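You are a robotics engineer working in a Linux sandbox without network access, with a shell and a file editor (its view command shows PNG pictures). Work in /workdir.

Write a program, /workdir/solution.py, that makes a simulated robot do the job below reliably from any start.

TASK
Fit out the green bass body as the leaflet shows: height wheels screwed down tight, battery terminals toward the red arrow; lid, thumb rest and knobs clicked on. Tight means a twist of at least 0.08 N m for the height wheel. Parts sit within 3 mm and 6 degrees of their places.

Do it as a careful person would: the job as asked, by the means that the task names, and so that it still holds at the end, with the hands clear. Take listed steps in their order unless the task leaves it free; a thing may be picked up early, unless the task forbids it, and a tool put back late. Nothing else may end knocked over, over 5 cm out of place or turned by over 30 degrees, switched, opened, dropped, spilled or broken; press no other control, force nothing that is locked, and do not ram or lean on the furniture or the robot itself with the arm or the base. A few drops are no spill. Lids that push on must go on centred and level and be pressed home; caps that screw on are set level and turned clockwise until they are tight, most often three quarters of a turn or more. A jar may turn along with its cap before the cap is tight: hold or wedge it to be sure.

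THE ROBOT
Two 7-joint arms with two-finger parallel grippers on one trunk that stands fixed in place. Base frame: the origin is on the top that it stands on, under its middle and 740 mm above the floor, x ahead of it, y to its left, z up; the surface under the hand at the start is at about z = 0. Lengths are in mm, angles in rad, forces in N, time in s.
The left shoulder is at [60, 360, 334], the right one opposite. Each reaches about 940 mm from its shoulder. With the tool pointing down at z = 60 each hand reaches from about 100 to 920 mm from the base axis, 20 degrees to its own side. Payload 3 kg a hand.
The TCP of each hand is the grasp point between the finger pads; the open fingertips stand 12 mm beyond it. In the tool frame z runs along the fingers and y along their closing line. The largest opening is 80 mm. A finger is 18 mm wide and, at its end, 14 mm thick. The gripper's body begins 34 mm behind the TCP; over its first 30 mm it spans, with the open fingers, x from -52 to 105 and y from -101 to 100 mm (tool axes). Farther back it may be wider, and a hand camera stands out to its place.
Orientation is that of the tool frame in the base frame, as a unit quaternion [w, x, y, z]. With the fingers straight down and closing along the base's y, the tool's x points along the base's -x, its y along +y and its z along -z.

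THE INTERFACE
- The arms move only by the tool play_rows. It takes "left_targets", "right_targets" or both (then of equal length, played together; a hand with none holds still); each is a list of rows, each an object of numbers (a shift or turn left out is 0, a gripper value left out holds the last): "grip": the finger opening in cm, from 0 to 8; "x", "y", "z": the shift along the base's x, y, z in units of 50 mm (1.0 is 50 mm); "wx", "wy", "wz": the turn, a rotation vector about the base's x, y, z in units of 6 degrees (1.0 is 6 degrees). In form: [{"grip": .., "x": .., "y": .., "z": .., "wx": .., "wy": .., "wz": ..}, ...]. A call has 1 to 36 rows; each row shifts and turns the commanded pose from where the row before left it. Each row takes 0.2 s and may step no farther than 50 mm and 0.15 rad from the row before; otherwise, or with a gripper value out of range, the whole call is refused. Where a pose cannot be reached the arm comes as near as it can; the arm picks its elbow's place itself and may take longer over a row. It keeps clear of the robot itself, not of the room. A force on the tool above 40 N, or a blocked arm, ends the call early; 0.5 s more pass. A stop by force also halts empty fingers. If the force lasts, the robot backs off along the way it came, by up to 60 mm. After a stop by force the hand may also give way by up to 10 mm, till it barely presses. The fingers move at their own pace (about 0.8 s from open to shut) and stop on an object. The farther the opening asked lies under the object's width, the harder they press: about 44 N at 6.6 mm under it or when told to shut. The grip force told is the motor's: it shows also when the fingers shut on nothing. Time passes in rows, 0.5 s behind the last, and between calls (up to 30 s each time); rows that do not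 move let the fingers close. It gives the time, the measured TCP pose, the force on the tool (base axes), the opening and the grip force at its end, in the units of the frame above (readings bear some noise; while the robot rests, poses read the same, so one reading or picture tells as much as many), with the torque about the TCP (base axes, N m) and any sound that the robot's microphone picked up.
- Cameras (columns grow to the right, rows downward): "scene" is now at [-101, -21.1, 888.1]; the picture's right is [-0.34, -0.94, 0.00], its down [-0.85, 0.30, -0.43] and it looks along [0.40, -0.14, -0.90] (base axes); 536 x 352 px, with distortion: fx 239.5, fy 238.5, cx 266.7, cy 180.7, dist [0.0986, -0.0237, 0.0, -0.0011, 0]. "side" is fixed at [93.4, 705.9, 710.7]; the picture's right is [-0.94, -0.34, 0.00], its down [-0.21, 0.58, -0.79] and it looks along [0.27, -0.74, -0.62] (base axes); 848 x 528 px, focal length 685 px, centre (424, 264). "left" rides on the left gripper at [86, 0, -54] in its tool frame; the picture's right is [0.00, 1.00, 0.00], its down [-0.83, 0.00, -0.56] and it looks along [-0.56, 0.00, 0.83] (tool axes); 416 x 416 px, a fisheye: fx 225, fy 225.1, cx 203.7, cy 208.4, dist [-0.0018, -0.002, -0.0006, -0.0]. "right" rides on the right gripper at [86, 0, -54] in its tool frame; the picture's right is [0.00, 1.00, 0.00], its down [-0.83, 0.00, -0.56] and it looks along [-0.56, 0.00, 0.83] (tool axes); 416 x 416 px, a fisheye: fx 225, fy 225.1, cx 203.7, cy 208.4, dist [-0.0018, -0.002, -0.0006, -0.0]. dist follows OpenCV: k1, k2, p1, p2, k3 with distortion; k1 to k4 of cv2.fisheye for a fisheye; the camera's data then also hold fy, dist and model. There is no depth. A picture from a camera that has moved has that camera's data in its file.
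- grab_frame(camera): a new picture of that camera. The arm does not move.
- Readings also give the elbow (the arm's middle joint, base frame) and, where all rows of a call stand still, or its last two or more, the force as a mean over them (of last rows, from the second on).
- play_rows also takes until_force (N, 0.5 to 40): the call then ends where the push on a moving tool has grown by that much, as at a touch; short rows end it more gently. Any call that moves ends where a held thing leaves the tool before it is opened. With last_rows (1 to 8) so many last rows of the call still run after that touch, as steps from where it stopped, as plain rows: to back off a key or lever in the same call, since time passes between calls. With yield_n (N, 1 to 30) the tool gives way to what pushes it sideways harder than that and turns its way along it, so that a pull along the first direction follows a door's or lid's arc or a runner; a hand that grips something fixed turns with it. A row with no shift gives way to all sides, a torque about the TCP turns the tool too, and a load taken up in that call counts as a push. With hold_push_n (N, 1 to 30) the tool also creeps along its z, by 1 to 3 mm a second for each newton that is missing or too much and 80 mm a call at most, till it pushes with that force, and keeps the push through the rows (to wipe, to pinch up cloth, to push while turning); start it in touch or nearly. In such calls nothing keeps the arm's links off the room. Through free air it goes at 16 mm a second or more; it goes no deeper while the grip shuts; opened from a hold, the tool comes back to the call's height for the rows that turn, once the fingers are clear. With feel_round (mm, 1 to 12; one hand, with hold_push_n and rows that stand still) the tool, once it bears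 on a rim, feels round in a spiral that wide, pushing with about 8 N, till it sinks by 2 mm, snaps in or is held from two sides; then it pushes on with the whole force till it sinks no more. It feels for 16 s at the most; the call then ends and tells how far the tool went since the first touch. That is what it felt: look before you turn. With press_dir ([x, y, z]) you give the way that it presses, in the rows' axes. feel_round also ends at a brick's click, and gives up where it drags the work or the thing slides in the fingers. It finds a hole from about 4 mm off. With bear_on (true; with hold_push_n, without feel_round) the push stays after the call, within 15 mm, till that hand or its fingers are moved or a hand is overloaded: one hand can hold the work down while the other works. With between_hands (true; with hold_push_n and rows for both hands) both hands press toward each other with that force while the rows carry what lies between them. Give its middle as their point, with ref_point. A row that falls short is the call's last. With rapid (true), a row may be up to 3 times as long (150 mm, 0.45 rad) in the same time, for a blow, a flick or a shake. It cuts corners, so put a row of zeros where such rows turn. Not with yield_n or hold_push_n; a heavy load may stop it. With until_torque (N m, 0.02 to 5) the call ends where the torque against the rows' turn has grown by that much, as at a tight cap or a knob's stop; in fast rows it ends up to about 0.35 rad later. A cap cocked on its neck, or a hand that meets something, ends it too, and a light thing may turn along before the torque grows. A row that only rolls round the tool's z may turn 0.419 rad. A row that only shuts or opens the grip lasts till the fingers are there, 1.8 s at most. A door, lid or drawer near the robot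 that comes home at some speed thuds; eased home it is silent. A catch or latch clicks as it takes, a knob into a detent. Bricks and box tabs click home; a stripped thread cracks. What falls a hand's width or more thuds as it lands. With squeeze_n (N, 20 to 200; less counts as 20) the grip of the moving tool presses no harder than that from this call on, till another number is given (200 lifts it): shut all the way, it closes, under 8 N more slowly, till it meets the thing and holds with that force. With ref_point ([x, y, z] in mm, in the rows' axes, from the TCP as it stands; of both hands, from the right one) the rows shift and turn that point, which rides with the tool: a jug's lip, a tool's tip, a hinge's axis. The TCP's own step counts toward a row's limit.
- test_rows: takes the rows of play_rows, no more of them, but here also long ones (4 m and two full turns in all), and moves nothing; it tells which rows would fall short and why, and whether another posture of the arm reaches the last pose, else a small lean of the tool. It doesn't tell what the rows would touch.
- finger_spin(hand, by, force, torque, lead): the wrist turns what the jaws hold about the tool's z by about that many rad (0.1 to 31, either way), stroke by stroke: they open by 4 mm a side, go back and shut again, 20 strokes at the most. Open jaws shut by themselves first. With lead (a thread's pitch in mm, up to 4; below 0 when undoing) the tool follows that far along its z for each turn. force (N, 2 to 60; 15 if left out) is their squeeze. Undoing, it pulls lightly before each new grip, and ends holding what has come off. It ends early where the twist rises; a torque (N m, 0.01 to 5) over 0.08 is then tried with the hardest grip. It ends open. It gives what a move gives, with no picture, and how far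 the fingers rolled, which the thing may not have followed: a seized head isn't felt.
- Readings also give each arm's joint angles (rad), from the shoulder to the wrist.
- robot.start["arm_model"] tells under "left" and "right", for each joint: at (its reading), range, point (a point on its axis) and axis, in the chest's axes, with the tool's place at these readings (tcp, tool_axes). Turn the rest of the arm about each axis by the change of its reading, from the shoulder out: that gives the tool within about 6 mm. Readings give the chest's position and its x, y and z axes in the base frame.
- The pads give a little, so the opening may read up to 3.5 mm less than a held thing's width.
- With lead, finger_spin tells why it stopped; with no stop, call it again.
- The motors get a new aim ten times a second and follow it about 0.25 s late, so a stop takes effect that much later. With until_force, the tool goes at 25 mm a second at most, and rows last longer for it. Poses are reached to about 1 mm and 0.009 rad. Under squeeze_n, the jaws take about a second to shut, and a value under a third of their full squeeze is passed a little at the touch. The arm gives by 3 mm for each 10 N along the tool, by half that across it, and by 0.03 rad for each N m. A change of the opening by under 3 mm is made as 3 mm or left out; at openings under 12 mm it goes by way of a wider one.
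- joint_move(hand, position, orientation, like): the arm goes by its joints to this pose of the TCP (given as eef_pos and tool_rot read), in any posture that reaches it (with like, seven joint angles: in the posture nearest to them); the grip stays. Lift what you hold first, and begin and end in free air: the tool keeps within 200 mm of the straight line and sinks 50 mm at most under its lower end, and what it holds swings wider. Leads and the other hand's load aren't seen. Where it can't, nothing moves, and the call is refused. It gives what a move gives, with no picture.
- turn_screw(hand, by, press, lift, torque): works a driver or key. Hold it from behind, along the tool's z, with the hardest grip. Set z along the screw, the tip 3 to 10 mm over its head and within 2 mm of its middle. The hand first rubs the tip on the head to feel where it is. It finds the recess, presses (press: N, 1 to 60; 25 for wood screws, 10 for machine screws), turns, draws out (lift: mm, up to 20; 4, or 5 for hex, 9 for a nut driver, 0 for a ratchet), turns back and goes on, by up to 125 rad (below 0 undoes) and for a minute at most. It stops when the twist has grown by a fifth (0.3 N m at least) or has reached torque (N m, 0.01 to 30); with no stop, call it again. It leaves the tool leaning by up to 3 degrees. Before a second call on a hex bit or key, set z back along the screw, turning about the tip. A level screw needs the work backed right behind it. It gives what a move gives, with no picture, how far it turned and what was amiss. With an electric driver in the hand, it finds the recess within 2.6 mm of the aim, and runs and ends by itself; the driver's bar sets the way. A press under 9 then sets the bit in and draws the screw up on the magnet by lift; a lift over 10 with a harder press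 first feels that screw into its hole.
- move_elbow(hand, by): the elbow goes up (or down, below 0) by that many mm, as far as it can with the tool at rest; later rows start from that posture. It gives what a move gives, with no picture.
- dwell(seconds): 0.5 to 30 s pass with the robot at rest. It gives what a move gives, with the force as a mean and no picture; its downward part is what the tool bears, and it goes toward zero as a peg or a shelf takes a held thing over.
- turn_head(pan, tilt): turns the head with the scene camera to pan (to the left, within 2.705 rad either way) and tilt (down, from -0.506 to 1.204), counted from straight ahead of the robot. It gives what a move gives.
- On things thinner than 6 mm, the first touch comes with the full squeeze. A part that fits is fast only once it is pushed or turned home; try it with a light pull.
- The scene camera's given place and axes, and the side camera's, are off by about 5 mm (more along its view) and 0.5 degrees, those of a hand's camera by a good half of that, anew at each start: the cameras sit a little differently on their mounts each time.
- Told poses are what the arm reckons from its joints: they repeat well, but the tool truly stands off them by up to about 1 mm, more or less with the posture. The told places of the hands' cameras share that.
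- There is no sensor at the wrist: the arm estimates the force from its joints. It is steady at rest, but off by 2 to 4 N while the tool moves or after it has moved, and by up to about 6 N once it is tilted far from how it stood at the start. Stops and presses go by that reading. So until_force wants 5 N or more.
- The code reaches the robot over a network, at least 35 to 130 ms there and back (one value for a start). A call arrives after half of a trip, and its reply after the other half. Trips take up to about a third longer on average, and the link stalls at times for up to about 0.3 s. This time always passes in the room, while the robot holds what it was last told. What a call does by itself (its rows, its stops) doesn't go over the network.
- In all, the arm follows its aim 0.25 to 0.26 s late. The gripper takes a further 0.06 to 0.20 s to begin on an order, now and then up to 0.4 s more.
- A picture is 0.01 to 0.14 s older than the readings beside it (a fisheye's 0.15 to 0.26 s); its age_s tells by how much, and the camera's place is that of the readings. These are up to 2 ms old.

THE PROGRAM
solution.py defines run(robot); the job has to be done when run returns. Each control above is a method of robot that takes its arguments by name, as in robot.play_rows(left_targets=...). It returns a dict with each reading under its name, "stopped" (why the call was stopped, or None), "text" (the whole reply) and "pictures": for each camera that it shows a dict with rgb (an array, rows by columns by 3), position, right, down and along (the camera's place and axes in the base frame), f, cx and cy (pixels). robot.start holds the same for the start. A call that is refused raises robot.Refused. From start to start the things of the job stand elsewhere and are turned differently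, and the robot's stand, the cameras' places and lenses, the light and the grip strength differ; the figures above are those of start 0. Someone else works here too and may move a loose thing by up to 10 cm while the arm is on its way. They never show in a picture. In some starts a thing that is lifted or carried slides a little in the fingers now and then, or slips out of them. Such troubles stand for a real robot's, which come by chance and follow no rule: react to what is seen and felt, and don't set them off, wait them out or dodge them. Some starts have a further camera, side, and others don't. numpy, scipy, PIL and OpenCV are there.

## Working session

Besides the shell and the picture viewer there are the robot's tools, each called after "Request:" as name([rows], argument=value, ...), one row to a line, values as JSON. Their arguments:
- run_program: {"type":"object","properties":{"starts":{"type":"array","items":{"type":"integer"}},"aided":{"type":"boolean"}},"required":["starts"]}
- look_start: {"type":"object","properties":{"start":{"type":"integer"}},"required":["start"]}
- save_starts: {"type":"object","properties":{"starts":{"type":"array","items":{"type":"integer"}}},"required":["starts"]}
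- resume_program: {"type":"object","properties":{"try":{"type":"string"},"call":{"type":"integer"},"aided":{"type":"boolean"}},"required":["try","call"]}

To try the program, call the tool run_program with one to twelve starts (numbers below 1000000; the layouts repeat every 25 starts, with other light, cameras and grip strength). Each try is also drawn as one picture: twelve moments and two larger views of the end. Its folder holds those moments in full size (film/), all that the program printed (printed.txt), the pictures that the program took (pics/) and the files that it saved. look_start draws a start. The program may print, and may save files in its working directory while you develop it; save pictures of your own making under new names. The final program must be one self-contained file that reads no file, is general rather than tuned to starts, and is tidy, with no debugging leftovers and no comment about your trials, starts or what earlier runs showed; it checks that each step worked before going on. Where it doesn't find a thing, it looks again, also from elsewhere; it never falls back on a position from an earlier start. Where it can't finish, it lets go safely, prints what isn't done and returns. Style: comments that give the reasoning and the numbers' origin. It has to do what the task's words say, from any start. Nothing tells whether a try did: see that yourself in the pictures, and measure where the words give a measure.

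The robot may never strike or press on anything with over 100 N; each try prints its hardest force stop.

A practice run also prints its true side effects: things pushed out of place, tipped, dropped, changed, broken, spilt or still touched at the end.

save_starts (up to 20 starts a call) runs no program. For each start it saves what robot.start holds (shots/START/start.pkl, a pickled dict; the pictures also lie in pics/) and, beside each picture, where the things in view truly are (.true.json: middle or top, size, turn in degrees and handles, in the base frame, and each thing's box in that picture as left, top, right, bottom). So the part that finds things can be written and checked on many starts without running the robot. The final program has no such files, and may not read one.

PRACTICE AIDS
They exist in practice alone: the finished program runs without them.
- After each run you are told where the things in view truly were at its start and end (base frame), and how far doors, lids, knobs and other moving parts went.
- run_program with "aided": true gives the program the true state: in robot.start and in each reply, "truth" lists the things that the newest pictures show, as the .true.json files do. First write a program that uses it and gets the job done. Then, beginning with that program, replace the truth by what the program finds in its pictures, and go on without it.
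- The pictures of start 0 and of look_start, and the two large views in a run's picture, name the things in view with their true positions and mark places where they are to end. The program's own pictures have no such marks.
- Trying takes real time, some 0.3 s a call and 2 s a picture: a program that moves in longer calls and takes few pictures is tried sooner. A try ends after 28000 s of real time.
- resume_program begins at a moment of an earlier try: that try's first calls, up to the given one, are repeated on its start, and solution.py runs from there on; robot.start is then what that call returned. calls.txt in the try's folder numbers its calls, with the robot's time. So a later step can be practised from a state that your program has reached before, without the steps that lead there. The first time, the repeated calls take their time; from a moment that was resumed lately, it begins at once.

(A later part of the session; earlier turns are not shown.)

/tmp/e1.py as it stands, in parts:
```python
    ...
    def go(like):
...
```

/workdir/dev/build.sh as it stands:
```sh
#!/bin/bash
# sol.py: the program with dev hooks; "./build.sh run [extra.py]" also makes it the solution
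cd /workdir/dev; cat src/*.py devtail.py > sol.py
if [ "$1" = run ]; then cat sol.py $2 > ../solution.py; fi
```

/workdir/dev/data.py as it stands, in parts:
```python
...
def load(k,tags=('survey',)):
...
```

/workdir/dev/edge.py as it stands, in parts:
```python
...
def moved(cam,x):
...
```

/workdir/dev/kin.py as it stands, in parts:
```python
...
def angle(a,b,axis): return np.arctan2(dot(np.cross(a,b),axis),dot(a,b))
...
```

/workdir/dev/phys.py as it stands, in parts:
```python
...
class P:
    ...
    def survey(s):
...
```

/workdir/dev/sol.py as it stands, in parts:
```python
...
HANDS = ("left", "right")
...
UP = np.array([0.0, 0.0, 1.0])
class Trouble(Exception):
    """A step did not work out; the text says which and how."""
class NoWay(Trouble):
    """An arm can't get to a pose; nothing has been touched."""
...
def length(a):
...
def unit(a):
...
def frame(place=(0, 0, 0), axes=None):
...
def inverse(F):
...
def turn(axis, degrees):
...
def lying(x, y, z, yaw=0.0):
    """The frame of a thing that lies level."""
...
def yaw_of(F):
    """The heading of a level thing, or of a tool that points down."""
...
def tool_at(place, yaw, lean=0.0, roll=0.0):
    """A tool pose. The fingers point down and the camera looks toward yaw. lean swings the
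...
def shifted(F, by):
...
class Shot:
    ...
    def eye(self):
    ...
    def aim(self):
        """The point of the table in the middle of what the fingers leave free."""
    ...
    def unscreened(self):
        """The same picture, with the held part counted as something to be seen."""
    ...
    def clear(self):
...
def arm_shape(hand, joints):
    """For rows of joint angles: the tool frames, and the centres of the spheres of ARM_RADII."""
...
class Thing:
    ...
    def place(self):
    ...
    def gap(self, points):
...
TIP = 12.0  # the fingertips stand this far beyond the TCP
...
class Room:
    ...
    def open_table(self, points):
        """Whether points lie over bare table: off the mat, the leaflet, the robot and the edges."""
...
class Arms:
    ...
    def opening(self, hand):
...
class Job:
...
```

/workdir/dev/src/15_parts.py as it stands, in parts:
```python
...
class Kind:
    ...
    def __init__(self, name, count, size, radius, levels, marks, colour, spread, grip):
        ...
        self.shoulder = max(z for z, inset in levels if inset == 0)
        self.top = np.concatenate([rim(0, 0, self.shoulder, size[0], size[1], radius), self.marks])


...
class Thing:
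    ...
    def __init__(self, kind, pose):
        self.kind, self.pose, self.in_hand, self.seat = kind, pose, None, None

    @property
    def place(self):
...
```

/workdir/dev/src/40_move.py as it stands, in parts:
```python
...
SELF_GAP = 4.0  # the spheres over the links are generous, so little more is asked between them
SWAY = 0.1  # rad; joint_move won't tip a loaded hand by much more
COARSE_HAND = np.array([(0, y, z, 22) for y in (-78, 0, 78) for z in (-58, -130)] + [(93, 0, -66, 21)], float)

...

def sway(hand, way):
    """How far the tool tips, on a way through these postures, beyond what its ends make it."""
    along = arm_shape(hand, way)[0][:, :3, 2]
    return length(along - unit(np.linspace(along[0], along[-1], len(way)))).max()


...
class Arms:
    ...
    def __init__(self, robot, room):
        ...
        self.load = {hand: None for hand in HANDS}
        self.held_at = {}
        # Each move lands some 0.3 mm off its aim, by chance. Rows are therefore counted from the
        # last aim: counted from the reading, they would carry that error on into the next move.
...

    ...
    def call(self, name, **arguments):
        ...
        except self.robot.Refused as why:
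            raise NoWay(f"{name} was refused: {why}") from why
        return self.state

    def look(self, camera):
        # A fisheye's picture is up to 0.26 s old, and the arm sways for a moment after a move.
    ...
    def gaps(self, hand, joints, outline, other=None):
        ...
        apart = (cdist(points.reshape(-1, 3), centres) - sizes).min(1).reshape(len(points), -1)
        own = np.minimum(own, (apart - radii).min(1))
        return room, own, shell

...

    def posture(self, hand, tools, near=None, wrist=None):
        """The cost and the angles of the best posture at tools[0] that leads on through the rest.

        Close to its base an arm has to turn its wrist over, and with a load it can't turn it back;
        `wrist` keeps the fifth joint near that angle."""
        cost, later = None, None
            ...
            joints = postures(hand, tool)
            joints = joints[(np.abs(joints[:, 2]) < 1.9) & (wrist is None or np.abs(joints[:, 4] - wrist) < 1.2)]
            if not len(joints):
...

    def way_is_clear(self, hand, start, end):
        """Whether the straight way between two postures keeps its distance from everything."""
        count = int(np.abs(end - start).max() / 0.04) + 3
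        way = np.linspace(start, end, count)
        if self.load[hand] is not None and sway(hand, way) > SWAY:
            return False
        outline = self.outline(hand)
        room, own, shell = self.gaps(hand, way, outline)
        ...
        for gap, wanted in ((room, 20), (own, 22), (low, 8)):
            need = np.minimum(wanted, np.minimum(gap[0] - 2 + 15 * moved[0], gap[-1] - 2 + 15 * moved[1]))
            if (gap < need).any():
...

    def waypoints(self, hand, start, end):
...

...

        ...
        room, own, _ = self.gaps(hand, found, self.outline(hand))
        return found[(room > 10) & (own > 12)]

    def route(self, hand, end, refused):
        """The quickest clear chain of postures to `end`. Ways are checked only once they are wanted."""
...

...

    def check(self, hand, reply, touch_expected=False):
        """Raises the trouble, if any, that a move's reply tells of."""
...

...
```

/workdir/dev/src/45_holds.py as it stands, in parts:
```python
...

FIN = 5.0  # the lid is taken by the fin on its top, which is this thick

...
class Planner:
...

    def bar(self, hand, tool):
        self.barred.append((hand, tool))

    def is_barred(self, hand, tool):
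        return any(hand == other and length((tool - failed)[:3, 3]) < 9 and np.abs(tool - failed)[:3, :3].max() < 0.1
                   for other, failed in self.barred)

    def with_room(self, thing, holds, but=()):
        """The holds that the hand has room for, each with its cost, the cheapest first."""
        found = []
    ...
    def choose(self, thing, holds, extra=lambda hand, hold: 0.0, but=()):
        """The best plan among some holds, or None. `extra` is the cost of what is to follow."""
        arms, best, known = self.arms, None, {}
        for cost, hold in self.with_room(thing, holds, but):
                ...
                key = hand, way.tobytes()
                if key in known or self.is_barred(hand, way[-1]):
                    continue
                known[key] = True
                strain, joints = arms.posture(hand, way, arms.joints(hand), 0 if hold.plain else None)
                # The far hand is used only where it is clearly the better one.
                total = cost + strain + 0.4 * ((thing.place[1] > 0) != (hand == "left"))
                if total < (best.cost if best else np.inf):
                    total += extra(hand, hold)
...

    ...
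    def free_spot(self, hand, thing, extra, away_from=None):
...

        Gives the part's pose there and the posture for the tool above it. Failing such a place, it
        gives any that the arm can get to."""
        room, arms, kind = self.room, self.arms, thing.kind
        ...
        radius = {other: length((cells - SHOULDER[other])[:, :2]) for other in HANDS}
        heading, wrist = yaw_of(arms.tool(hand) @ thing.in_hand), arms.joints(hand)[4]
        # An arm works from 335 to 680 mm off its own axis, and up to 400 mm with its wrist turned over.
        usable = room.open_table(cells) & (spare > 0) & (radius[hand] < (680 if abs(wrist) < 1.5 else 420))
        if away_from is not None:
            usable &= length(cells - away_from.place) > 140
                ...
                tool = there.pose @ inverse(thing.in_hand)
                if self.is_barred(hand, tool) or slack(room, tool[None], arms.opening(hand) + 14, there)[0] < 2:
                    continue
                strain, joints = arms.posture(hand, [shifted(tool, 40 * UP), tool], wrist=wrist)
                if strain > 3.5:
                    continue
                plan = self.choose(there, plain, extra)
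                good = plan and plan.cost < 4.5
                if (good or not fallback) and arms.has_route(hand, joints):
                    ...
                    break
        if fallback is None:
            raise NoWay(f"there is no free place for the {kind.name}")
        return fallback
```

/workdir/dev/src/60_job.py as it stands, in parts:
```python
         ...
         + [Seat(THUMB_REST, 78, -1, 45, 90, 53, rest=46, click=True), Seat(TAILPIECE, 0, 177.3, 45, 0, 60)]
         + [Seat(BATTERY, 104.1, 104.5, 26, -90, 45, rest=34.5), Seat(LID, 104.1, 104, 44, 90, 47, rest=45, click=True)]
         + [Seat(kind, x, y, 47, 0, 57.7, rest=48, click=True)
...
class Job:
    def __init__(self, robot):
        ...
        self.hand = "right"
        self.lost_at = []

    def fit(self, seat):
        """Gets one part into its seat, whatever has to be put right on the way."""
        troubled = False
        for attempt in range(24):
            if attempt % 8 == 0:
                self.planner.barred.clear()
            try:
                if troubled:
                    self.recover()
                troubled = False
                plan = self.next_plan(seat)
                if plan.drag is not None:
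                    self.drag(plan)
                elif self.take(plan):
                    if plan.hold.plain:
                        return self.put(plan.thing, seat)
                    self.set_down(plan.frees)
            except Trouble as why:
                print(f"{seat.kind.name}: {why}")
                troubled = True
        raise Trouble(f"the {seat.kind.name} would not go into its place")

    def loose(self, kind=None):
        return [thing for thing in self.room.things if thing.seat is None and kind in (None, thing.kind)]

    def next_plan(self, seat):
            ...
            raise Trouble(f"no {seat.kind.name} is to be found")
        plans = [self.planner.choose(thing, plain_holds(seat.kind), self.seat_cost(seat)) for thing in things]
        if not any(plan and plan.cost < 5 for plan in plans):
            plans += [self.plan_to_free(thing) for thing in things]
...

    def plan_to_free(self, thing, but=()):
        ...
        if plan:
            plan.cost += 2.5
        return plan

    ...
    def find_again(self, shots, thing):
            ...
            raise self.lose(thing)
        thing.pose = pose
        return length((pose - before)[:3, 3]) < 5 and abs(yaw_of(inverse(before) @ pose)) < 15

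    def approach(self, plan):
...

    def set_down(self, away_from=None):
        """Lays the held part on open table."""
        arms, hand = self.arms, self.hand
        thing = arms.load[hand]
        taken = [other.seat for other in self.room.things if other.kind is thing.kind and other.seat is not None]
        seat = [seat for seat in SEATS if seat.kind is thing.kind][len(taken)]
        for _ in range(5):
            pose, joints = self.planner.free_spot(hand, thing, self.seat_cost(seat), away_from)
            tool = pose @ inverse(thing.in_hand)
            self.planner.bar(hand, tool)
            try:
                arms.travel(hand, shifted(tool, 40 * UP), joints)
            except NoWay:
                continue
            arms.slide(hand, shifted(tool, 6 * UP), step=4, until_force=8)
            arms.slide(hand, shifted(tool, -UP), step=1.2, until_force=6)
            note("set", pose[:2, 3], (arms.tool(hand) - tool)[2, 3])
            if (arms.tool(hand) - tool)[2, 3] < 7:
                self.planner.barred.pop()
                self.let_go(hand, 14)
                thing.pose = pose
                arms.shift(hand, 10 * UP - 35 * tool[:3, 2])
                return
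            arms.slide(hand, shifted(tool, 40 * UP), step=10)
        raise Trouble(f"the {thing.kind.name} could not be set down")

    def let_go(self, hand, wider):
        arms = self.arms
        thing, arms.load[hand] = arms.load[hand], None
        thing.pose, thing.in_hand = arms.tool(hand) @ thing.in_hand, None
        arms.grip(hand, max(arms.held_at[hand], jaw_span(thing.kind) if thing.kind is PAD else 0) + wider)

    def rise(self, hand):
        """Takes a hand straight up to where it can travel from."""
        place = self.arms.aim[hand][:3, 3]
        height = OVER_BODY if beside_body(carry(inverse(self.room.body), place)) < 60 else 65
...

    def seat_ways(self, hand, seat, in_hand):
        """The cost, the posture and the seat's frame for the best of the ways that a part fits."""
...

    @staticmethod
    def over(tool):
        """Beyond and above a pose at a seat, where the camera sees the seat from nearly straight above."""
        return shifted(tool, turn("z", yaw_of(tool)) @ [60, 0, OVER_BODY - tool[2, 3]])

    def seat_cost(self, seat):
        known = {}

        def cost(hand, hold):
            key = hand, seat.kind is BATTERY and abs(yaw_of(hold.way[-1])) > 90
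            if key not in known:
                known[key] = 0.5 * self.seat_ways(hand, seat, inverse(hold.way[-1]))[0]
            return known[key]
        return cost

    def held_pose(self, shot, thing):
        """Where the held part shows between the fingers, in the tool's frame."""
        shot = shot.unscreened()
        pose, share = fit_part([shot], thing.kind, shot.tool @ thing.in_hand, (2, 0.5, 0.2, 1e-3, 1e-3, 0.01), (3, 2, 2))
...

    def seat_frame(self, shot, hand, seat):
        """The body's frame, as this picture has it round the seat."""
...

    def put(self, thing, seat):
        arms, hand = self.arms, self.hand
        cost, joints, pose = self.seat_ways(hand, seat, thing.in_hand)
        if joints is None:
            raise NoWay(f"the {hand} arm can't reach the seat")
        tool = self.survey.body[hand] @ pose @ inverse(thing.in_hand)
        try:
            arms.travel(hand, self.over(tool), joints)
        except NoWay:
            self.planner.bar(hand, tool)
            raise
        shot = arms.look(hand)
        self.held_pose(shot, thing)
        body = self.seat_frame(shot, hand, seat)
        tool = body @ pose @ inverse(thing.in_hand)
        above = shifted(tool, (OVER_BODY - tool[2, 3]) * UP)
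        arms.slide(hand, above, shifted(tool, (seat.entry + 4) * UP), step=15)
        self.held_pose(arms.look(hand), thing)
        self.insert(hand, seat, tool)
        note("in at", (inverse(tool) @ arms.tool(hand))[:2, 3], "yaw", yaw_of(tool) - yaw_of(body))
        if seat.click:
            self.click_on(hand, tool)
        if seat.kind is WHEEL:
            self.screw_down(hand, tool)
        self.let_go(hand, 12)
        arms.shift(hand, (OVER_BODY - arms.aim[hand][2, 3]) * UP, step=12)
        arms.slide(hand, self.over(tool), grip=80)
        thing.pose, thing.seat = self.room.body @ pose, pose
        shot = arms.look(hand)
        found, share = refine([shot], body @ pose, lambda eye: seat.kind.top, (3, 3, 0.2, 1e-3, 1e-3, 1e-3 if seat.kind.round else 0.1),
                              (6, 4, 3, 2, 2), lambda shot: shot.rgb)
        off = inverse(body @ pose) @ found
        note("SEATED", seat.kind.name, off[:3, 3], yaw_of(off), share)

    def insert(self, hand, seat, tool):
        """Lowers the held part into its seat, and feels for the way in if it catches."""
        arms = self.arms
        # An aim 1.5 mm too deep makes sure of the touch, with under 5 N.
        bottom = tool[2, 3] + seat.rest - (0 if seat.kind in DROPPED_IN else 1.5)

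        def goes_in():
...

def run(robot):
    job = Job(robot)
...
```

```bash
cd /workdir/dev; for k in 25 34 35; do grep -B1 "finger_spin" ../runs/013_start$k/spy.txt | grep -v '^--' | sed "s/{'hand.*lead': 1.5}//; s/[a-z]* joints allow[^|]*//" | cut -c1-330; echo; done; grep -h " spin " ../runs/013_start*/notes.txt | grep -v None | sed 's/.*spin//' | cut -c1-70
```

```text
220 t=341.1 play_rows {'left_targets': '19 rows {"z": -0.024}', 'until_force': 7} -> pos [371.2, -53.3, 61.7] F [-1.5, -3.8, -2.7] w 22.0 g 31.2 | stopped in row 19 (left hand): the force on the tool changed by as much as was asked; the commanded pose now lies on the row's line, as far along as the tool got
221 t=403.4 finger_spin  -> pos [370.5, -52.2, 58.9] F [-1.4, -1.2, -1.5] w 35.0 g 0.0 fingers rolled: 20.071 | strokes: 7
222 t=437.5 finger_spin  -> pos [370.1, -52.8, 58.1] F [-1.2, -0.9, -1.7] w 34.8 g 0.0 fingers rolled: 4.974 | strokes: 4 | stopped: the twist at the wrist rose to the torque asked for
268 t=500.4 play_rows {'right_targets': '19 rows {"z": -0.024}', 'until_force': 7} -> pos [278.1, -53.1, 63.6] F [0.6, 0.7, 0.5] w 21.4 g 31.0 | stopped in row 19 (right hand): the force on the tool changed by as much as was asked; the commanded pose now lies on the row's line, as far along as the tool got
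269 t=562.0 finger_spin  -> pos [277.9, -52.2, 60.7] F [-1.4, 0.4, -0.3] w 34.7 g 0.1 fingers rolled: 16.581 | strokes: 6
270 t=608.5 finger_spin  -> pos [278.0, -52.8, 58.3] F [-0.8, 2.2, 0.8] w 33.9 g 0.0 fingers rolled: 8.378 | strokes: 5 | stopped: the twist at the wrist rose to the torque asked for

264 t=354.7 play_rows {'left_targets': '20 rows {"z": -0.022}', 'until_force': 7} -> pos [420.9, 197.5, 62.7] F [-0.9, -0.1, 3.2] w 22.0 g 38.5 | stopped in row 20 (left hand): the force on the tool changed by as much as was asked; the commanded pose now lies on the row's line, as far along as the tool got
265 t=416.2 finger_spin  -> pos [421.9, 197.3, 60.7] F [-0.3, -0.7, 0.2] w 35.2 g 0.1 fingers rolled: 18.5 | strokes: 7
266 t=462.0 finger_spin  -> pos [420.7, 197.2, 59.8] F [-0.3, -1.5, -0.6] w 34.8 g 0.0 fingers rolled: 7.086 | strokes: 5 | stopped: the twist at the wrist rose to the torque asked for
348 t=541.8 play_rows {'left_targets': '19 rows {"z": -0.024}', 'until_force': 7} -> pos [328.4, 197.1, 62.8] F [0.1, -2.1, 1.8] w 21.6 g 37.9 | stopped in row 19 (left hand): the force on the tool changed by as much as was asked; the commanded pose now lies on the row's line, as far along as the tool got
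349 t=604.7 finger_spin  -> pos [327.7, 197.5, 62.4] F [0.0, -0.2, 0.8] w 34.6 g 0.1 fingers rolled: 19.897 | strokes: 7
350 t=639.2 finger_spin  -> pos [327.0, 196.3, 65.6] F [-0.4, -0.6, 2.9] w 10.0 g 0.3 stops so far: 1, the hardest at 40 N | stopped: the force on the tool passed its limit at 40 N (the readings are from after the stop); the commanded pose is now the measured one | fingers rolled: 5.55 | strokes: 4

330 t=514.6 play_rows {'left_targets': '19 rows {"z": -0.024}', 'until_force': 7} -> pos [370.8, -52.4, 62.4] F [0.6, 0.6, -0.2] w 21.6 g 43.1 | stopped in row 19 (left hand): the force on the tool changed by as much as was asked; the commanded pose now lies on the row's line, as far along as the tool got
331 t=576.5 finger_spin  -> pos [370.1, -52.9, 61.6] F [1.3, 2.8, -0.3] w 34.6 g 0.0 fingers rolled: 17.977 | strokes: 7
332 t=621.5 finger_spin  -> pos [370.3, -52.4, 61.5] F [1.6, 1.7, 0.4] w 34.6 g 0.0 fingers rolled: 7.226 | strokes: 5 | stopped: the twist at the wrist rose to the torque asked for
357 t=654.0 play_rows {'right_targets': '19 rows {"z": -0.024}', 'until_force': 7} -> pos [279.0, -52.1, 62.9] F [-0.1, -3.3, -1.8] w 21.6 g 43.5 | stopped in row 19 (right hand): the force on the tool changed by as much as was asked; the commanded pose now lies on the row's line, as far along as the tool got
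358 t=716.5 finger_spin  -> pos [278.1, -52.0, 59.2] F [-1.0, -0.7, -1.9] w 34.9 g 0.0 fingers rolled: 17.279 | strokes: 7
359 t=756.2 finger_spin  -> pos [278.1, -52.2, 57.6] F [-2.3, 0.0, -1.1] w 34.9 g 0.0 stops so far: 1, the hardest at 40 N | stopped: the force on the tool passed its limit at 40 N (the readings are from after the stop); the commanded pose is now the measured one | fingers rolled: 7.679 | strokes: 4

 [-0.6  -0.05  0.28] the twist at the wrist rose to the torque asked f
 [ 0.03 -0.52 -0.26] the twist at the wrist rose to the torque asked f
 [-0.32 -0.19 -0.12] the twist at the wrist rose to the torque asked f
 [0.29 0.28 1.2 ] the twist at the wrist rose to the torque asked for 
 [-0.85 -0.3   0.16] the twist at the wrist rose to the torque asked f
 [-0.61 -0.42  0.6 ] the twist at the wrist rose to the torque asked f
 [-0.39  0.38  0.8 ] the twist at the wrist rose to the torque asked f
 [0.16 0.19 0.24] the twist at the wrist rose to the torque asked for 
 [0.41 0.45 2.86] the twist at the wrist rose to the torque asked for 
 [-0.18  0.19  1.92] the twist at the wrist rose to the torque asked f
 [-0.38  0.52  1.56] the twist at the wrist rose to the torque asked f
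 [-0.72 -0.1  -0.52] the twist at the wrist rose to the torque asked f
 [-0.4   0.67 -0.08] the twist at the wrist rose to the torque asked f
 [-0.79 -0.43  1.47] the twist at the wrist rose to the torque asked f
 [-0.25 -0.4   1.69] the twist at the wrist rose to the torque asked f
 [-1.17 -0.48  8.  ] the force on the tool passed its limit at 40 N (t
 [-0.63 -0.08  3.37] the twist at the wrist rose to the torque asked f
 [-0.45 -0.16 -0.76] the force on the tool passed its limit at 40 N (t
```

```bash
cd /workdir/dev; grep -h "feel_round" ../runs/013_start*/spy.txt | sed "s/.*feel_round': 3} -> pos \[[^]]*\]//; s/[a-z]* joints allow[^|]*|//" > /tmp/fr.txt; wc -l /tmp/fr.txt; sed 's/.* g [0-9.]* //; s/-\?[0-9.]\+/N/g' /tmp/fr.txt | cut -c1-330 | sort | uniq -c | sort -rn; grep "limit" /tmp/fr.txt | cut -c1-200; for k in $(seq 25 36); do echo -n "$k: "; awk '/== /{name=$6} /feel|play_rows.*since the first/{printf "%s ", name}' ../runs/013_start$k/notes.txt; echo; done
```

```text
42 /tmp/fr.txt
     12  the left tool went since the first touch: [N, N, N] | stopped in row N (left hand): it sank and bears again, or is held from two sides; the commanded pose is now the measured one
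      8  the right tool went since the first touch: [N, N, N] | stops so far: N, the hardest at N N | stopped in row N (right hand): it sank and bears again, or is held from two sides; the commanded pose is now the measured one
      8  the left tool went since the first touch: [N, N, N] | stops so far: N, the hardest at N N | stopped in row N (left hand): it sank and bears again, or is held from two sides; the commanded pose is now the measured one
      7  the right tool went since the first touch: [N, N, N] | stopped in row N (right hand): it sank and bears again, or is held from two sides; the commanded pose is now the measured one
      3  the right tool went since the first touch: [N, N, N] | heard: snap | stops so far: N, the hardest at N N | stopped in row N (right hand): the force on the tool passed its limit at N N (the readings are from after the stop); the commanded pose is now the measured one
      1 right hand out of reach, approached as far as the arm can: row N (row N: joint N at its end (N is at the shoulder); short by N mm and N rad) |  the right tool went since the first touch: [N, N, N] | stops so far: N, the hardest at N N
      1  the right tool went since the first touch: [N, N, N] | stops so far: N, the hardest at N N | stopped in row N (right hand): the force on the tool passed its limit at N N (the readings are from after the stop); the commanded pose is now the measured one
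      1  the right tool went since the first touch: [N, N, N]
      1  the left tool went since the first touch: [N, N, N] | heard: snap | stops so far: N, the hardest at N N | stopped in row N (left hand): it sank and bears again, or is held from two sides; the commanded pose is now the measured one
 F [-0.8, 0.7, -0.6] w 14.0 g 30.9  the right tool went since the first touch: [0.2, 0.6, 0.0] | stops so far: 1, the hardest at 40 N | stopped in row 1 (right hand): the force on the tool passed its 
 F [-0.2, 2.0, -2.4] w 19.2 g 30.7  the right tool went since the first touch: [-2.9, -1.8, -13.7] | heard: snap | stops so far: 2, the hardest at 40 N | stopped in row 1 (right hand): the force on th
 F [0.5, 0.6, 1.2] w 19.1 g 39.5  the right tool went since the first touch: [-2.6, -3.5, -12.1] | heard: snap | stops so far: 2, the hardest at 48 N | stopped in row 1 (right hand): the force on the 
 F [-1.1, -1.3, 6.1] w 19.2 g 36.0  the right tool went since the first touch: [-1.6, -2.1, -14.1] | heard: snap | stops so far: 1, the hardest at 40 N | stopped in row 1 (right hand): the force on th
25: thumb black black chrome chrome 
26: saddle thumb black black chrome 
27: chrome 
28: bridge saddle saddle thumb black black chrome chrome 
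29: 
30: 
31: pickup pickup thumb 
32: thumb black black black chrome chrome chrome 
33: height thumb black black chrome chrome 
34: thumb 
35: thumb black black chrome 
36: 
```

```bash
cd /workdir/dev; python - <<'E'
p='src/40_move.py'; s=open(p).read()
def rep(a,b,cnt=1):
    global s
    assert s.count(a)>=1,a
    s=s.replace(a,b)
rep('''SWAY = 0.1  # rad; joint_move won't tip a loaded hand by much more
''','''ARM_GAP = 30.0  # the robot refuses poses that bring one arm much closer than this to the other
HOP = 0.8  # rad; joint_move picks its own way, which is the straight one over a short hop
SWAY = 0.07  # rad; it refuses a hop that tips a loaded hand by much more on the way
''')
rep('''def sway(hand, way):
    """How far the tool tips, on a way through these postures, beyond what its ends make it."""
    along = arm_shape(hand, way)[0][:, :3, 2]
    return length(along - unit(np.linspace(along[0], along[-1], len(way)))).max()
''','''def sway(hand, start, end):
    """How far the tool tips on the straight way between two postures, beyond what its ends make it."""
    along = arm_shape(hand, np.linspace(start, end, 15))[0][:, :3, 2]
    return length(along - unit(np.linspace(along[0], along[-1], 15))).max()
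''')
rep('''        self.held_at = {}
''','''        self.held_at = {}  # the opening that each hand took its load with
        self.snaps = 0  # how many have been heard
''')
rep('''            raise NoWay(f"{name} was refused: {why}") from why
''','''            raise NoWay(f"{name} was refused: {why}") from why
        self.snaps += any("snap" in line for line in self.state["text"].split("\\n") if line.startswith("heard"))
''')
rep("own = np.minimum(own, (apart - radii).min(1))","own = np.minimum(own, (apart - radii).min(1) - ARM_GAP)")
rep('''    def posture(self, hand, tools, near=None, wrist=None):
        """The cost and the angles of the best posture at tools[0] that leads on through the rest.

        Close to its base an arm has to turn its wrist over, and with a load it can't turn it back;
        `wrist` keeps the fifth joint near that angle."""''','''    def posture(self, hand, tools, near=None):
        """The cost and the angles of the best posture at tools[0] that leads on through the rest."""''')
rep("joints = joints[(np.abs(joints[:, 2]) < 1.9) & (wrist is None or np.abs(joints[:, 4] - wrist) < 1.2)]","joints = joints[np.abs(joints[:, 2]) < 1.9]")
rep('''    def way_is_clear(self, hand, start, end):
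        """Whether the straight way between two postures keeps its distance from everything."""
        count = int(np.abs(end - start).max() / 0.04) + 3
        way = np.linspace(start, end, count)
        if self.load[hand] is not None and sway(hand, way) > SWAY:
            return False
''','''    def way_is_clear(self, hand, start, end, care):
        """Whether the straight way between two postures keeps its distance, times `care`, from everything."""
        way = np.linspace(start, end, int(np.abs(end - start).max() / 0.04) + 3)
''')
rep("need = np.minimum(wanted, np.minimum(gap[0] - 2 + 15 * moved[0], gap[-1] - 2 + 15 * moved[1]))",
    "need = np.minimum(care * wanted, np.minimum(gap[0] + 15 * care * moved[0], gap[-1] + 15 * care * moved[1]) - 2)")
rep("return found[(room > 10) & (own > 12)]","return found[(room > 8) & (own > 8)]")
a=s.index("    def route(self"); b=s.index("    def check(self")
s=s[:a]+'''    def route(self, hand, end, refused=()):
        """The quickest clear chain of postures to `end`. Ways are checked only once they are wanted."""
        start = self.joints(hand)
        if not refused and self.way_is_clear(hand, start, end, 1):
            return [end]
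        nodes = np.vstack([start, end, self.waypoints(hand, start, end)])
        apart = np.abs(nodes[:, None] - nodes[None])
        for care in (1, 0.4):
            # A joint_move takes 0.8 s and 1.3 s more for each rad of the joint that goes farthest.
            seconds, checked = 0.8 + 1.3 * apart.max(-1) + 0.3 * apart[..., :6].sum(-1), set()
            for here, there in refused:
                seconds[np.ix_(*(np.abs(nodes - joints).max(1) < 0.1 for joints in (here, there)))] = 0
            for _ in range(400):
                _, before = dijkstra(seconds, indices=0, return_predecessors=True)
                if before[1] < 0:
                    break
                chain = [1]
                while chain[0]:
                    chain.insert(0, before[chain[0]])
                for a, b in zip(chain, chain[1:]):
                    if (a, b) not in checked and not self.way_is_clear(hand, nodes[a], nodes[b], care):
                        seconds[a, b] = seconds[b, a] = 0
                        break
                    checked.add((a, b))
                else:
                    return list(nodes[chain[1:]])
        raise NoWay(f"no clear way for the {hand} arm")

    def has_route(self, hand, end):
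        try:
            return bool(self.route(hand, end))
        except NoWay:
            return False

    # -- moves

    def hop(self, hand, tool, like):
        x, y, z, w = Rotation.from_matrix(tool[:3, :3]).as_quat().tolist()
        reply = self.call("joint_move", hand=hand, position=(tool[:3, 3] - self.bias[hand]).tolist(),
                          orientation=[w, x, y, z], like=like.tolist())
        self.aim[hand] = self.tool(hand) if reply["stopped"] else tool
        self.check(hand, reply)

    def travel(self, hand, tool, joints):
        """Goes to a tool pose through free air, and arrives in the given posture."""
        refused = []
        chain = self.route(hand, joints)
        while chain:
            start, end = self.joints(hand), chain.pop(0)
            # The sway of a hop goes with the square of its length.
            count = max(np.abs(end - start)[:6].max() / HOP,
                        0 if self.load[hand] is None else np.sqrt(sway(hand, start, end) / SWAY))
            try:
                for like in np.linspace(start, end, int(count) + 2)[1:-1]:
                    self.hop(hand, arm_shape(hand, like)[0][0], like)
                self.hop(hand, arm_shape(hand, end)[0][0] if chain else tool, end)
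            except NoWay:
                refused.append((self.joints(hand), end))
                if len(refused) > 3:
                    raise
                chain = self.route(hand, joints, refused)

'''+s[b:]
open(p,'w').write(s)

p='src/45_holds.py'; s=open(p).read()
rep('''    def bar(self, hand, tool):
        self.barred.append((hand, tool))

    def is_barred(self, hand, tool):
        return any(hand == other and length((tool - failed)[:3, 3]) < 9 and np.abs(tool - failed)[:3, :3].max() < 0.1
                   for other, failed in self.barred)
''','''    def bar(self, hand, tool):
        self.barred.append((hand, tool))

    def doubt(self, hand, tool):
        """The cost of a pose like those that failed before: each one nearby counts against it."""
        near = [np.abs(tool - failed)[:3, :3].max() for other, failed in self.barred
                if hand == other and length((tool - failed)[:3, 3]) < 30]
        return np.inf if near and min(near) < 0.1 else sum(3 if turned < 0.6 else 1 for turned in near)
''')
rep('''                if key in known or self.is_barred(hand, way[-1]):
                    continue
                known[key] = True
                strain, joints = arms.posture(hand, way, arms.joints(hand), 0 if hold.plain else None)
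                # The far hand is used only where it is clearly the better one.
                total = cost + strain + 0.4 * ((thing.place[1] > 0) != (hand == "left"))
''','''                if key in known:
                    continue
                known.add(key)
                strain, joints = arms.posture(hand, way, arms.joints(hand))
                # The far hand is used only where it is clearly the better one.
                total = cost + strain + self.doubt(hand, way[-1]) + 0.4 * ((thing.place[1] > 0) != (hand == "left"))
''')
rep("arms, best, known = self.arms, None, {}","arms, best, known = self.arms, None, set()")
rep('''        heading, wrist = yaw_of(arms.tool(hand) @ thing.in_hand), arms.joints(hand)[4]
        # An arm works from 335 to 680 mm off its own axis, and up to 400 mm with its wrist turned over.
        usable = room.open_table(cells) & (spare > 0) & (radius[hand] < (680 if abs(wrist) < 1.5 else 420))
''','''        heading = yaw_of(arms.tool(hand) @ thing.in_hand)
        # An arm works at ease from 335 to 680 mm off its own axis.
        usable = room.open_table(cells) & (spare > 0) & (radius[hand] < 680)
''')
rep("if self.is_barred(hand, tool) or slack","if self.doubt(hand, tool) > 1 or slack")
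rep("arms.posture(hand, [shifted(tool, 40 * UP), tool], wrist=wrist)\n                if strain > 3.5:","arms.posture(hand, [shifted(tool, 40 * UP), tool], arms.joints(hand))\n                if strain > 4:")
rep("good = plan and plan.cost < 4.5","good = plan and plan.cost < EASY")
rep('''FIN = 5.0''','''EASY = 3.3  # a plan that costs less is taken as it is; comfortable ones cost about 1
FIN = 5.0''')
open(p,'w').write(s)
E
grep -n "heard" ../runs/013_start25/spy.txt | head -2 | cut -c1-260; grep -n "is_barred\|wrist" src/*.py | cut -c1-140
```

```text
435:435 t=807.6 play_rows {'right_targets': '1 rows {"z": -0.026}', 'until_force': 40} -> pos [402.4, -176.3, 60.3] F [-8.6, -2.9, 25.0] w 14.0 g 31.6 right joints allow a turn about the tool's z of: [0.873, -6.283] | heard: snap | stops so far: 1, the hardest
640:640 t=1083.5 play_rows {'right_targets': '1 rows {"z": -0.026}', 'until_force': 40} -> pos [428.0, -69.1, 61.5] F [-3.5, 0.0, 11.7] w 5.2 g 30.7 right joints allow a turn about the tool's z of: [3.665, -3.491] | heard: snap | stops so far: 1, the hardest a
src/10_base.py:219:    wrist = elbow - ELBOW_SET * np.cross(axis4, fore) + FOREARM * fore
src/10_base.py:220:    flange = wrist + WRIST_SET * out
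src/10_base.py:225:               elbow + 55 * axis4, elbow - 55 * axis4, wrist - 320 * fore, wrist - 250 * fore,
src/10_base.py:226:               wrist - 180 * fore + 30 * axis6, wrist - 120 * fore + 70 * axis6,
src/10_base.py:227:               wrist - 60 * fore + 78 * axis6, wrist + 78 * axis6, wrist + 25 * axis6,
src/10_base.py:228:               wrist, flange - 45 * z, flange]
src/10_base.py:232:# Spheres that cover the links from the shoulder to the wrist, sized from pictures of the arms.
src/10_base.py:249:        # The triangle of shoulder, elbow and wrist gives the elbow's bend and the angle between
src/20_room.py:11:# Spheres (x, y, z, radius in the tool frame) over the gripper's body, its plug, camera and wrist.
src/40_move.py:59:        return np.array(self.state.get(hand + "_mean force", self.state[hand + "_wrist_force"]))
src/60_job.py:271:            if cost < best[0] and not self.planner.is_barred(hand, tool):
```

```bash
cd /workdir/dev; python - <<'E'
def rep(a,b,cnt=1):
    global s
    assert s.count(a)>=1,a
    s=s.replace(a,b)
def between(a,b,new):
    global s
    i=s.index(a); j=s.index(b,i) if b else len(s); s=s[:i]+new+s[j:]
p='src/15_parts.py'; s=open(p).read()
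rep('''        self.kind, self.pose, self.in_hand, self.seat = kind, pose, None, None
''','''        self.kind, self.pose, self.in_hand, self.seat = kind, pose, None, None
        self.moves = 0  # how often it has been set down or dragged
''')
open(p,'w').write(s)

p='src/30_fit.py'; s=open(p).read()
s+='''

def fit_held(shot, kind, in_hand, doubt, reaches):
    """Fits a part that shows between the fingers. Gives its frame in the tool's, and the share found."""
    pose, share = refine([shot], shot.tool @ in_hand, lambda eye: np.concatenate([part_edges(kind, eye), kind.brim]),
                         (*doubt, 1e-3, 1e-3, 1e-3 if kind.round else 0.01), reaches, lambda shot: shot.rgb)
    return inverse(shot.tool) @ pose, share


def slide_in_hand(shot, kind, seen):
    """How far a held part has slid down since it showed at `seen` in the tool's frame."""
    fits = [fit_held(shot, kind, seen @ lying(0, 0, -by), (0.05, 0.3, 0.5), (2, 2)) for by in np.arange(0, 8, 0.75)]
    now, share = max(fits, key=lambda fit: fit[1])
    slide = -(inverse(seen) @ now)[2, 3]
    # Edges behind the part make up a little of the share, and the light moves its own by up to 1 mm.
    return slide if share > fits[0][1] + 0.08 and slide > 1.2 else 0.0
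'''
open(p,'w').write(s)
p='src/15_parts.py'; s=open(p).read()
rep('''        self.top = np.concatenate([rim(0, 0, self.shoulder, size[0], size[1], radius), self.marks])
''','''        self.brim = rim(0, 0, self.shoulder, size[0], size[1], radius)
        self.top = np.concatenate([self.brim, self.marks])
''')
open(p,'w').write(s)

p='src/60_job.py'; s=open(p).read()
rep("Seat(BATTERY, 104.1, 104.5,","Seat(BATTERY, 104.1, 105.5,")
rep('''        self.lost_at = []
''','''        self.lost_at = []
        self.seen_off = np.eye(4)  # where the held part shows against its model, as it was gripped
''')
between("    def fit(self, seat):","    def loose(",'''    def fit(self, seat):
        """Gets one part into its seat, whatever has to be put right on the way."""
        troubled = False
        for attempt in range(30):
            if attempt % 10 == 0:
                self.planner.barred.clear()
            try:
                if troubled:
                    self.recover()
                troubled = False
                plan = self.next_plan(seat)
                if plan.drag is not None:
                    self.drag(plan)
                elif self.take(plan):
                    if plan.hold.plain:
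                        return self.put(plan.thing, seat)
                    self.set_down(plan.frees)
            except Trouble as why:
                print(f"{seat.kind.name}: {why}")
                troubled = True
        raise Trouble(f"the {seat.kind.name} would not go into its place")

''')
rep("if not any(plan and plan.cost < 5 for plan in plans):","if not any(plan and plan.cost < EASY for plan in plans):")
rep('''        plans = [self.planner.choose(thing, plain_holds(seat.kind), self.seat_cost(seat)) for thing in things]
''','''        seat_cost = self.seat_cost(seat)
        plans = [self.planner.choose(thing, plain_holds(seat.kind), seat_cost) for thing in things]
''')
rep("            plan.cost += 2.5\n","            plan.cost += 2.8 + 1.5 * thing.moves\n")
rep('''        if plan.hold.plain:
            self.seen_in_hand = self.held_pose(arms.look(hand), thing)
''','''        if plan.hold.plain and thing.kind not in DROPPED_IN:
            seen, _ = fit_held(arms.look(hand).unscreened(), thing.kind, thing.in_hand, (1.5, 0.5, 0.1), (3, 2, 2))
            self.seen_off = inverse(thing.in_hand) @ seen
''')
rep('''        thing.pose = pose
        if length((pose - before)[:3, 3]) < 4:
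''','''        thing.pose = pose
        if length((pose - before)[:3, 3]) < 4:
''')
between("    def set_down(","    def let_go(",'''    def set_down(self, away_from=None):
        """Lays the held part on open table, or else back where it came from."""
        arms, hand = self.arms, self.hand
        thing = arms.load[hand]
        taken = sum(other.kind is thing.kind and other.seat is not None for other in self.room.things)
        seat_cost = self.seat_cost([seat for seat in SEATS if seat.kind is thing.kind][taken])
        thing.moves += 1
        for tries_left in reversed(range(5)):
            spot = self.planner.free_spot(hand, thing, seat_cost, away_from) if tries_left else None
            tool = (spot or [thing.pose])[0] @ inverse(thing.in_hand)
            above = shifted(tool, 45 * UP)
            try:
                if spot:
                    arms.travel(hand, above, spot[1])
                elif length((arms.tool(hand) - above)[:3, 3]) > 30:
                    arms.reach(hand, [above, tool])
                # The part may have slid in the fingers, so it can touch down early.
                arms.slide(hand, shifted(tool, 12 * UP), step=4, until_force=8)
                arms.slide(hand, shifted(tool, -UP), step=1.5, until_force=6)
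            except NoWay:
                self.planner.bar(hand, tool)
                continue
            early = (arms.tool(hand) - tool)[2, 3]
            note("set", tool[:2, 3], early)
            if early < 8:
                pose = tool @ thing.in_hand
                self.let_go(hand, 14)
                thing.pose = pose
                arms.shift(hand, 10 * UP - 35 * tool[:3, 2])
                return
            self.planner.bar(hand, tool)
            arms.slide(hand, above, step=10)
        raise Trouble(f"the {thing.kind.name} could not be set down")

''')
between("    def seat_ways(","    @staticmethod\n    def over",'''    def seat_way(self, hand, seat, in_hand, near=None):
        """The cost, the posture and the seat's frame for the best of the ways that a part fits."""
        best = (np.inf, None, None)
        for swing in (0,) if seat.kind is BATTERY else range(0, 360, 30 if seat.kind.round else 180):
            pose = seat.pose @ lying(0, 0, 0, swing)
            tool = self.survey.body[hand] @ pose @ inverse(in_hand)
            cost, joints = self.arms.posture(hand, [self.over(tool), shifted(tool, seat.rest * UP)], near)
            cost += self.planner.doubt(hand, tool)
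            if cost < best[0]:
                best = cost, joints, pose
        return best

''')
between("    def seat_cost(","    def seat_frame(",'''    def seat_cost(self, seat):
        """Gives a function: how much worse a hand with a hold works at this seat than the best one would.

        Feeling a part into place takes an easy posture, so strain counts threefold there."""
        def key(hold):
            return seat.kind is BATTERY and abs(yaw_of(hold.way[-1])) > 90

        holds = {key(hold): hold for hold in plain_holds(seat.kind)}
        costs = {(hand, way): self.seat_way(hand, seat, inverse(hold.way[-1]))[0] for hand in HANDS for way, hold in holds.items()}
        least = min(*costs.values(), 20)
        return lambda hand, hold: 3 * (costs[hand, key(hold)] - least)

''')
between("    def put(","def run(robot)",'''    def put(self, thing, seat):
        """Takes the held part to its seat, makes it fast there and lets go."""
        arms, hand, kind = self.arms, self.hand, thing.kind
        _, joints, pose = self.seat_way(hand, seat, thing.in_hand, arms.joints(hand))
        if joints is None:
            raise NoWay(f"the {hand} arm can't reach the seat")
        tool = self.survey.body[hand] @ pose @ inverse(thing.in_hand)
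        over = self.over(tool)
        try:
            arms.travel(hand, over, joints)
            if not arms.can_follow(hand, [self.above(tool), shifted(tool, seat.rest * UP)]):
                raise NoWay(f"the {hand} arm can't get down to the seat that way")
        except NoWay:
            self.planner.bar(hand, tool)
            raise
        for attempt in range(3):
            shot = arms.look(hand)
            if kind not in DROPPED_IN:
                slide = slide_in_hand(shot.unscreened(), kind, thing.in_hand @ self.seen_off)
                if slide: note("SLID", kind.name, slide)
                thing.in_hand = thing.in_hand @ lying(0, 0, -slide)
            goal = self.seat_frame(shot, hand, seat) @ pose
            tool = goal @ inverse(thing.in_hand)
            # The last 7 mm are felt, which leaves room for a slide after that look.
            arms.slide(hand, self.above(tool), shifted(tool, (seat.entry + 7) * UP), step=15)
            snaps = arms.snaps
            if self.insert(seat, tool, attempt > 0) and (not seat.click or self.click_on(tool, snaps)):
                break
            arms.slide(hand, self.above(arms.aim[hand]), over, step=10)
        else:
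            self.planner.bar(hand, tool)
            raise Trouble("it would not go home")
        note("in at", (inverse(tool) @ arms.tool(hand))[:2, 3], "yaw", yaw_of(tool) - yaw_of(self.room.body))
        self.let_go(hand, 12)
        thing.pose, thing.seat = self.room.body @ pose, pose
        if kind is WHEEL:
            self.screw_down(goal)
        arms.slide(hand, self.above(arms.aim[hand]), step=12)
        arms.slide(hand, self.over(tool), grip=80)
        shot = arms.look(hand)
        found, share = refine([shot], goal, lambda eye: kind.top, (3, 3, 0.2, 1e-3, 1e-3, 1e-3 if kind.round else 0.1),
                              (6, 4, 3, 2, 2), lambda shot: shot.rgb)
        off = inverse(goal) @ found
        note("SEATED", kind.name, off[:3, 3], yaw_of(off), share)

    def insert(self, seat, tool, hunt):
        """Lowers the held part into its seat, and feels for the way in if it catches. Tells whether it is in."""
        arms, hand = self.arms, self.hand
        # An aim 1.5 mm too deep makes sure of the touch, with under 5 N.
        bottom = tool[2, 3] + seat.rest - (0 if seat.kind in DROPPED_IN else 1.5)
        # Heights are right to about 1 mm. What is pressed or screwed home only has to be well on its pin.
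        allowed = max(1.6, (seat.entry - seat.rest) / 2 if seat.click else 3 if seat.kind is WHEEL else 0)

        def goes_in():
            if arms.aim[hand][2, 3] > bottom + 1:
                arms.shift(hand, (bottom - arms.aim[hand][2, 3]) * UP, step=1.2, until_force=7)
            short = arms.tool(hand)[2, 3] - tool[2, 3] - seat.rest
            note("down", short, (inverse(tool) @ arms.tool(hand))[:2, 3], arms.force(hand), bool(arms.state["stopped"]))
            return short < allowed

        if goes_in():
            return True
        arms.shift(hand, 0 * UP, hold_push_n=8, feel_round=3)
        if goes_in():
            return True
        for x, y in ((0.8, 0), (-0.8, 0), (0, 0.7), (0, -0.7), (1.6, 0), (-1.6, 0)) if hunt else ():
            start = shifted(tool @ lying(x, y, 0), (seat.entry + 2) * UP)
            arms.slide(hand, shifted(arms.aim[hand], max((start - arms.aim[hand])[2, 3], 2) * UP), start, step=4)
            if goes_in():
                return True
        return False

    def click_on(self, tool, snaps):
        """Presses harder by steps of 4 N till the part snaps home, and tells whether it did.

        The stiffest part needs 26 N. An aim 11.5 mm beyond the tool presses with 35 N."""
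        arms, hand, trace = self.arms, self.hand, []
        for _ in range(15):
            trace.append((round(float((arms.tool(hand) - tool)[2, 3]), 1), round(float(arms.force(hand)[2]))))
            if arms.snaps > snaps or (arms.tool(hand) - arms.aim[hand])[2, 3] > 11.5:
                break
            arms.shift(hand, -1.3 * UP, until_force=40)
            if arms.state["stopped"]:
                break
        note("press", trace, arms.snaps > snaps)
        arms.shift(hand, (arms.tool(hand) - arms.aim[hand])[2, 3] * UP, step=4)
        return arms.snaps > snaps

    def screw_down(self, goal):
        """Spins a wheel down its post till it takes 0.15 N m, nearly twice what is asked."""
        arms, hand, rolled, tight = self.arms, self.hand, 0.0, 0
        for _ in range(12):
            # The hand wanders from stroke to stroke, so it is set back after every turn. With the
            # fingertips 4 mm over the body they have the wheel all its way down, and touch nothing else.
            arms.aim[hand] = arms.tool(hand)
            arms.slide(hand, tool_at(goal[:3, 3] + (TIP + 4) * UP, yaw_of(arms.tool(hand))), step=4, grip=WHEEL.size[0] + 12)
            reply = arms.call("finger_spin", hand=hand, by=7, force=15, torque=0.15, lead=1.25)
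            rolled += reply["fingers rolled"]
            note("spin", (arms.tool(hand) - goal)[:3, 3], rolled, (reply["stopped"] or "")[:30], arms.opening(hand))
            # The thread is four turns long. A stop much sooner has to come twice.
            tight = tight + 1 if "twist" in (reply["stopped"] or "") else 0
            if tight > (rolled < 20):
                arms.aim[hand] = arms.tool(hand)
                return
        arms.aim[hand] = arms.tool(hand)
        print("A height wheel has not come tight.")


''')
rep('''    @staticmethod
    def over(tool):''','''    @staticmethod
    def above(tool):
        return shifted(tool, (OVER_BODY - tool[2, 3]) * UP)

    @staticmethod
    def over(tool):''')
open(p,'w').write(s)

p='src/45_holds.py'; s=open(p).read()
rep('''        if fallback is None:
            raise NoWay(f"there is no free place for the {kind.name}")
''','')
rep('''gives any that the arm can get to."""''','''gives any that the arm can get to, or None."""''')
open(p,'w').write(s)
E
./build.sh; grep -h "fingers rolled" ../runs/013_start25/calls.txt | head -1 | cut -c1-200; grep -rn "fingers rolled\|fingers_rolled" ../runs/00*/printed.txt 2>/dev/null | head -2 | cut -c1-300; grep -n "held_pose\|seat_ways" src/*.py
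```

```text
../runs/008_start1/printed.txt:49:142 t=200.6 finger_spin {'hand': 'left', 'by': 31, 'force': 15, 'torque': 0.15, 'lead': 1.0} -> pos [370.9, -2.3, 60.1] F [-1.1, 0.7, 0.5] w 35.0 g 0.0 left_mean force: [-1.17, 0.74, 0.76] | right_mean force: [1.56, -0.51, -0.11] | fingers rolled: 19.024 | strokes: 
../runs/008_start1/printed.txt:51:144 t=268.6 finger_spin {'hand': 'left', 'by': 31, 'force': 15, 'torque': 0.15, 'lead': 1.0} -> pos [370.8, -2.7, 61.2] F [-0.8, -1.5, 0.1] w 34.8 g 0.1 left_mean force: [-0.9, -1.49, 0.18] | right_mean force: [1.59, -0.44, -0.24] | fingers rolled: 7.749 | strokes: 
```

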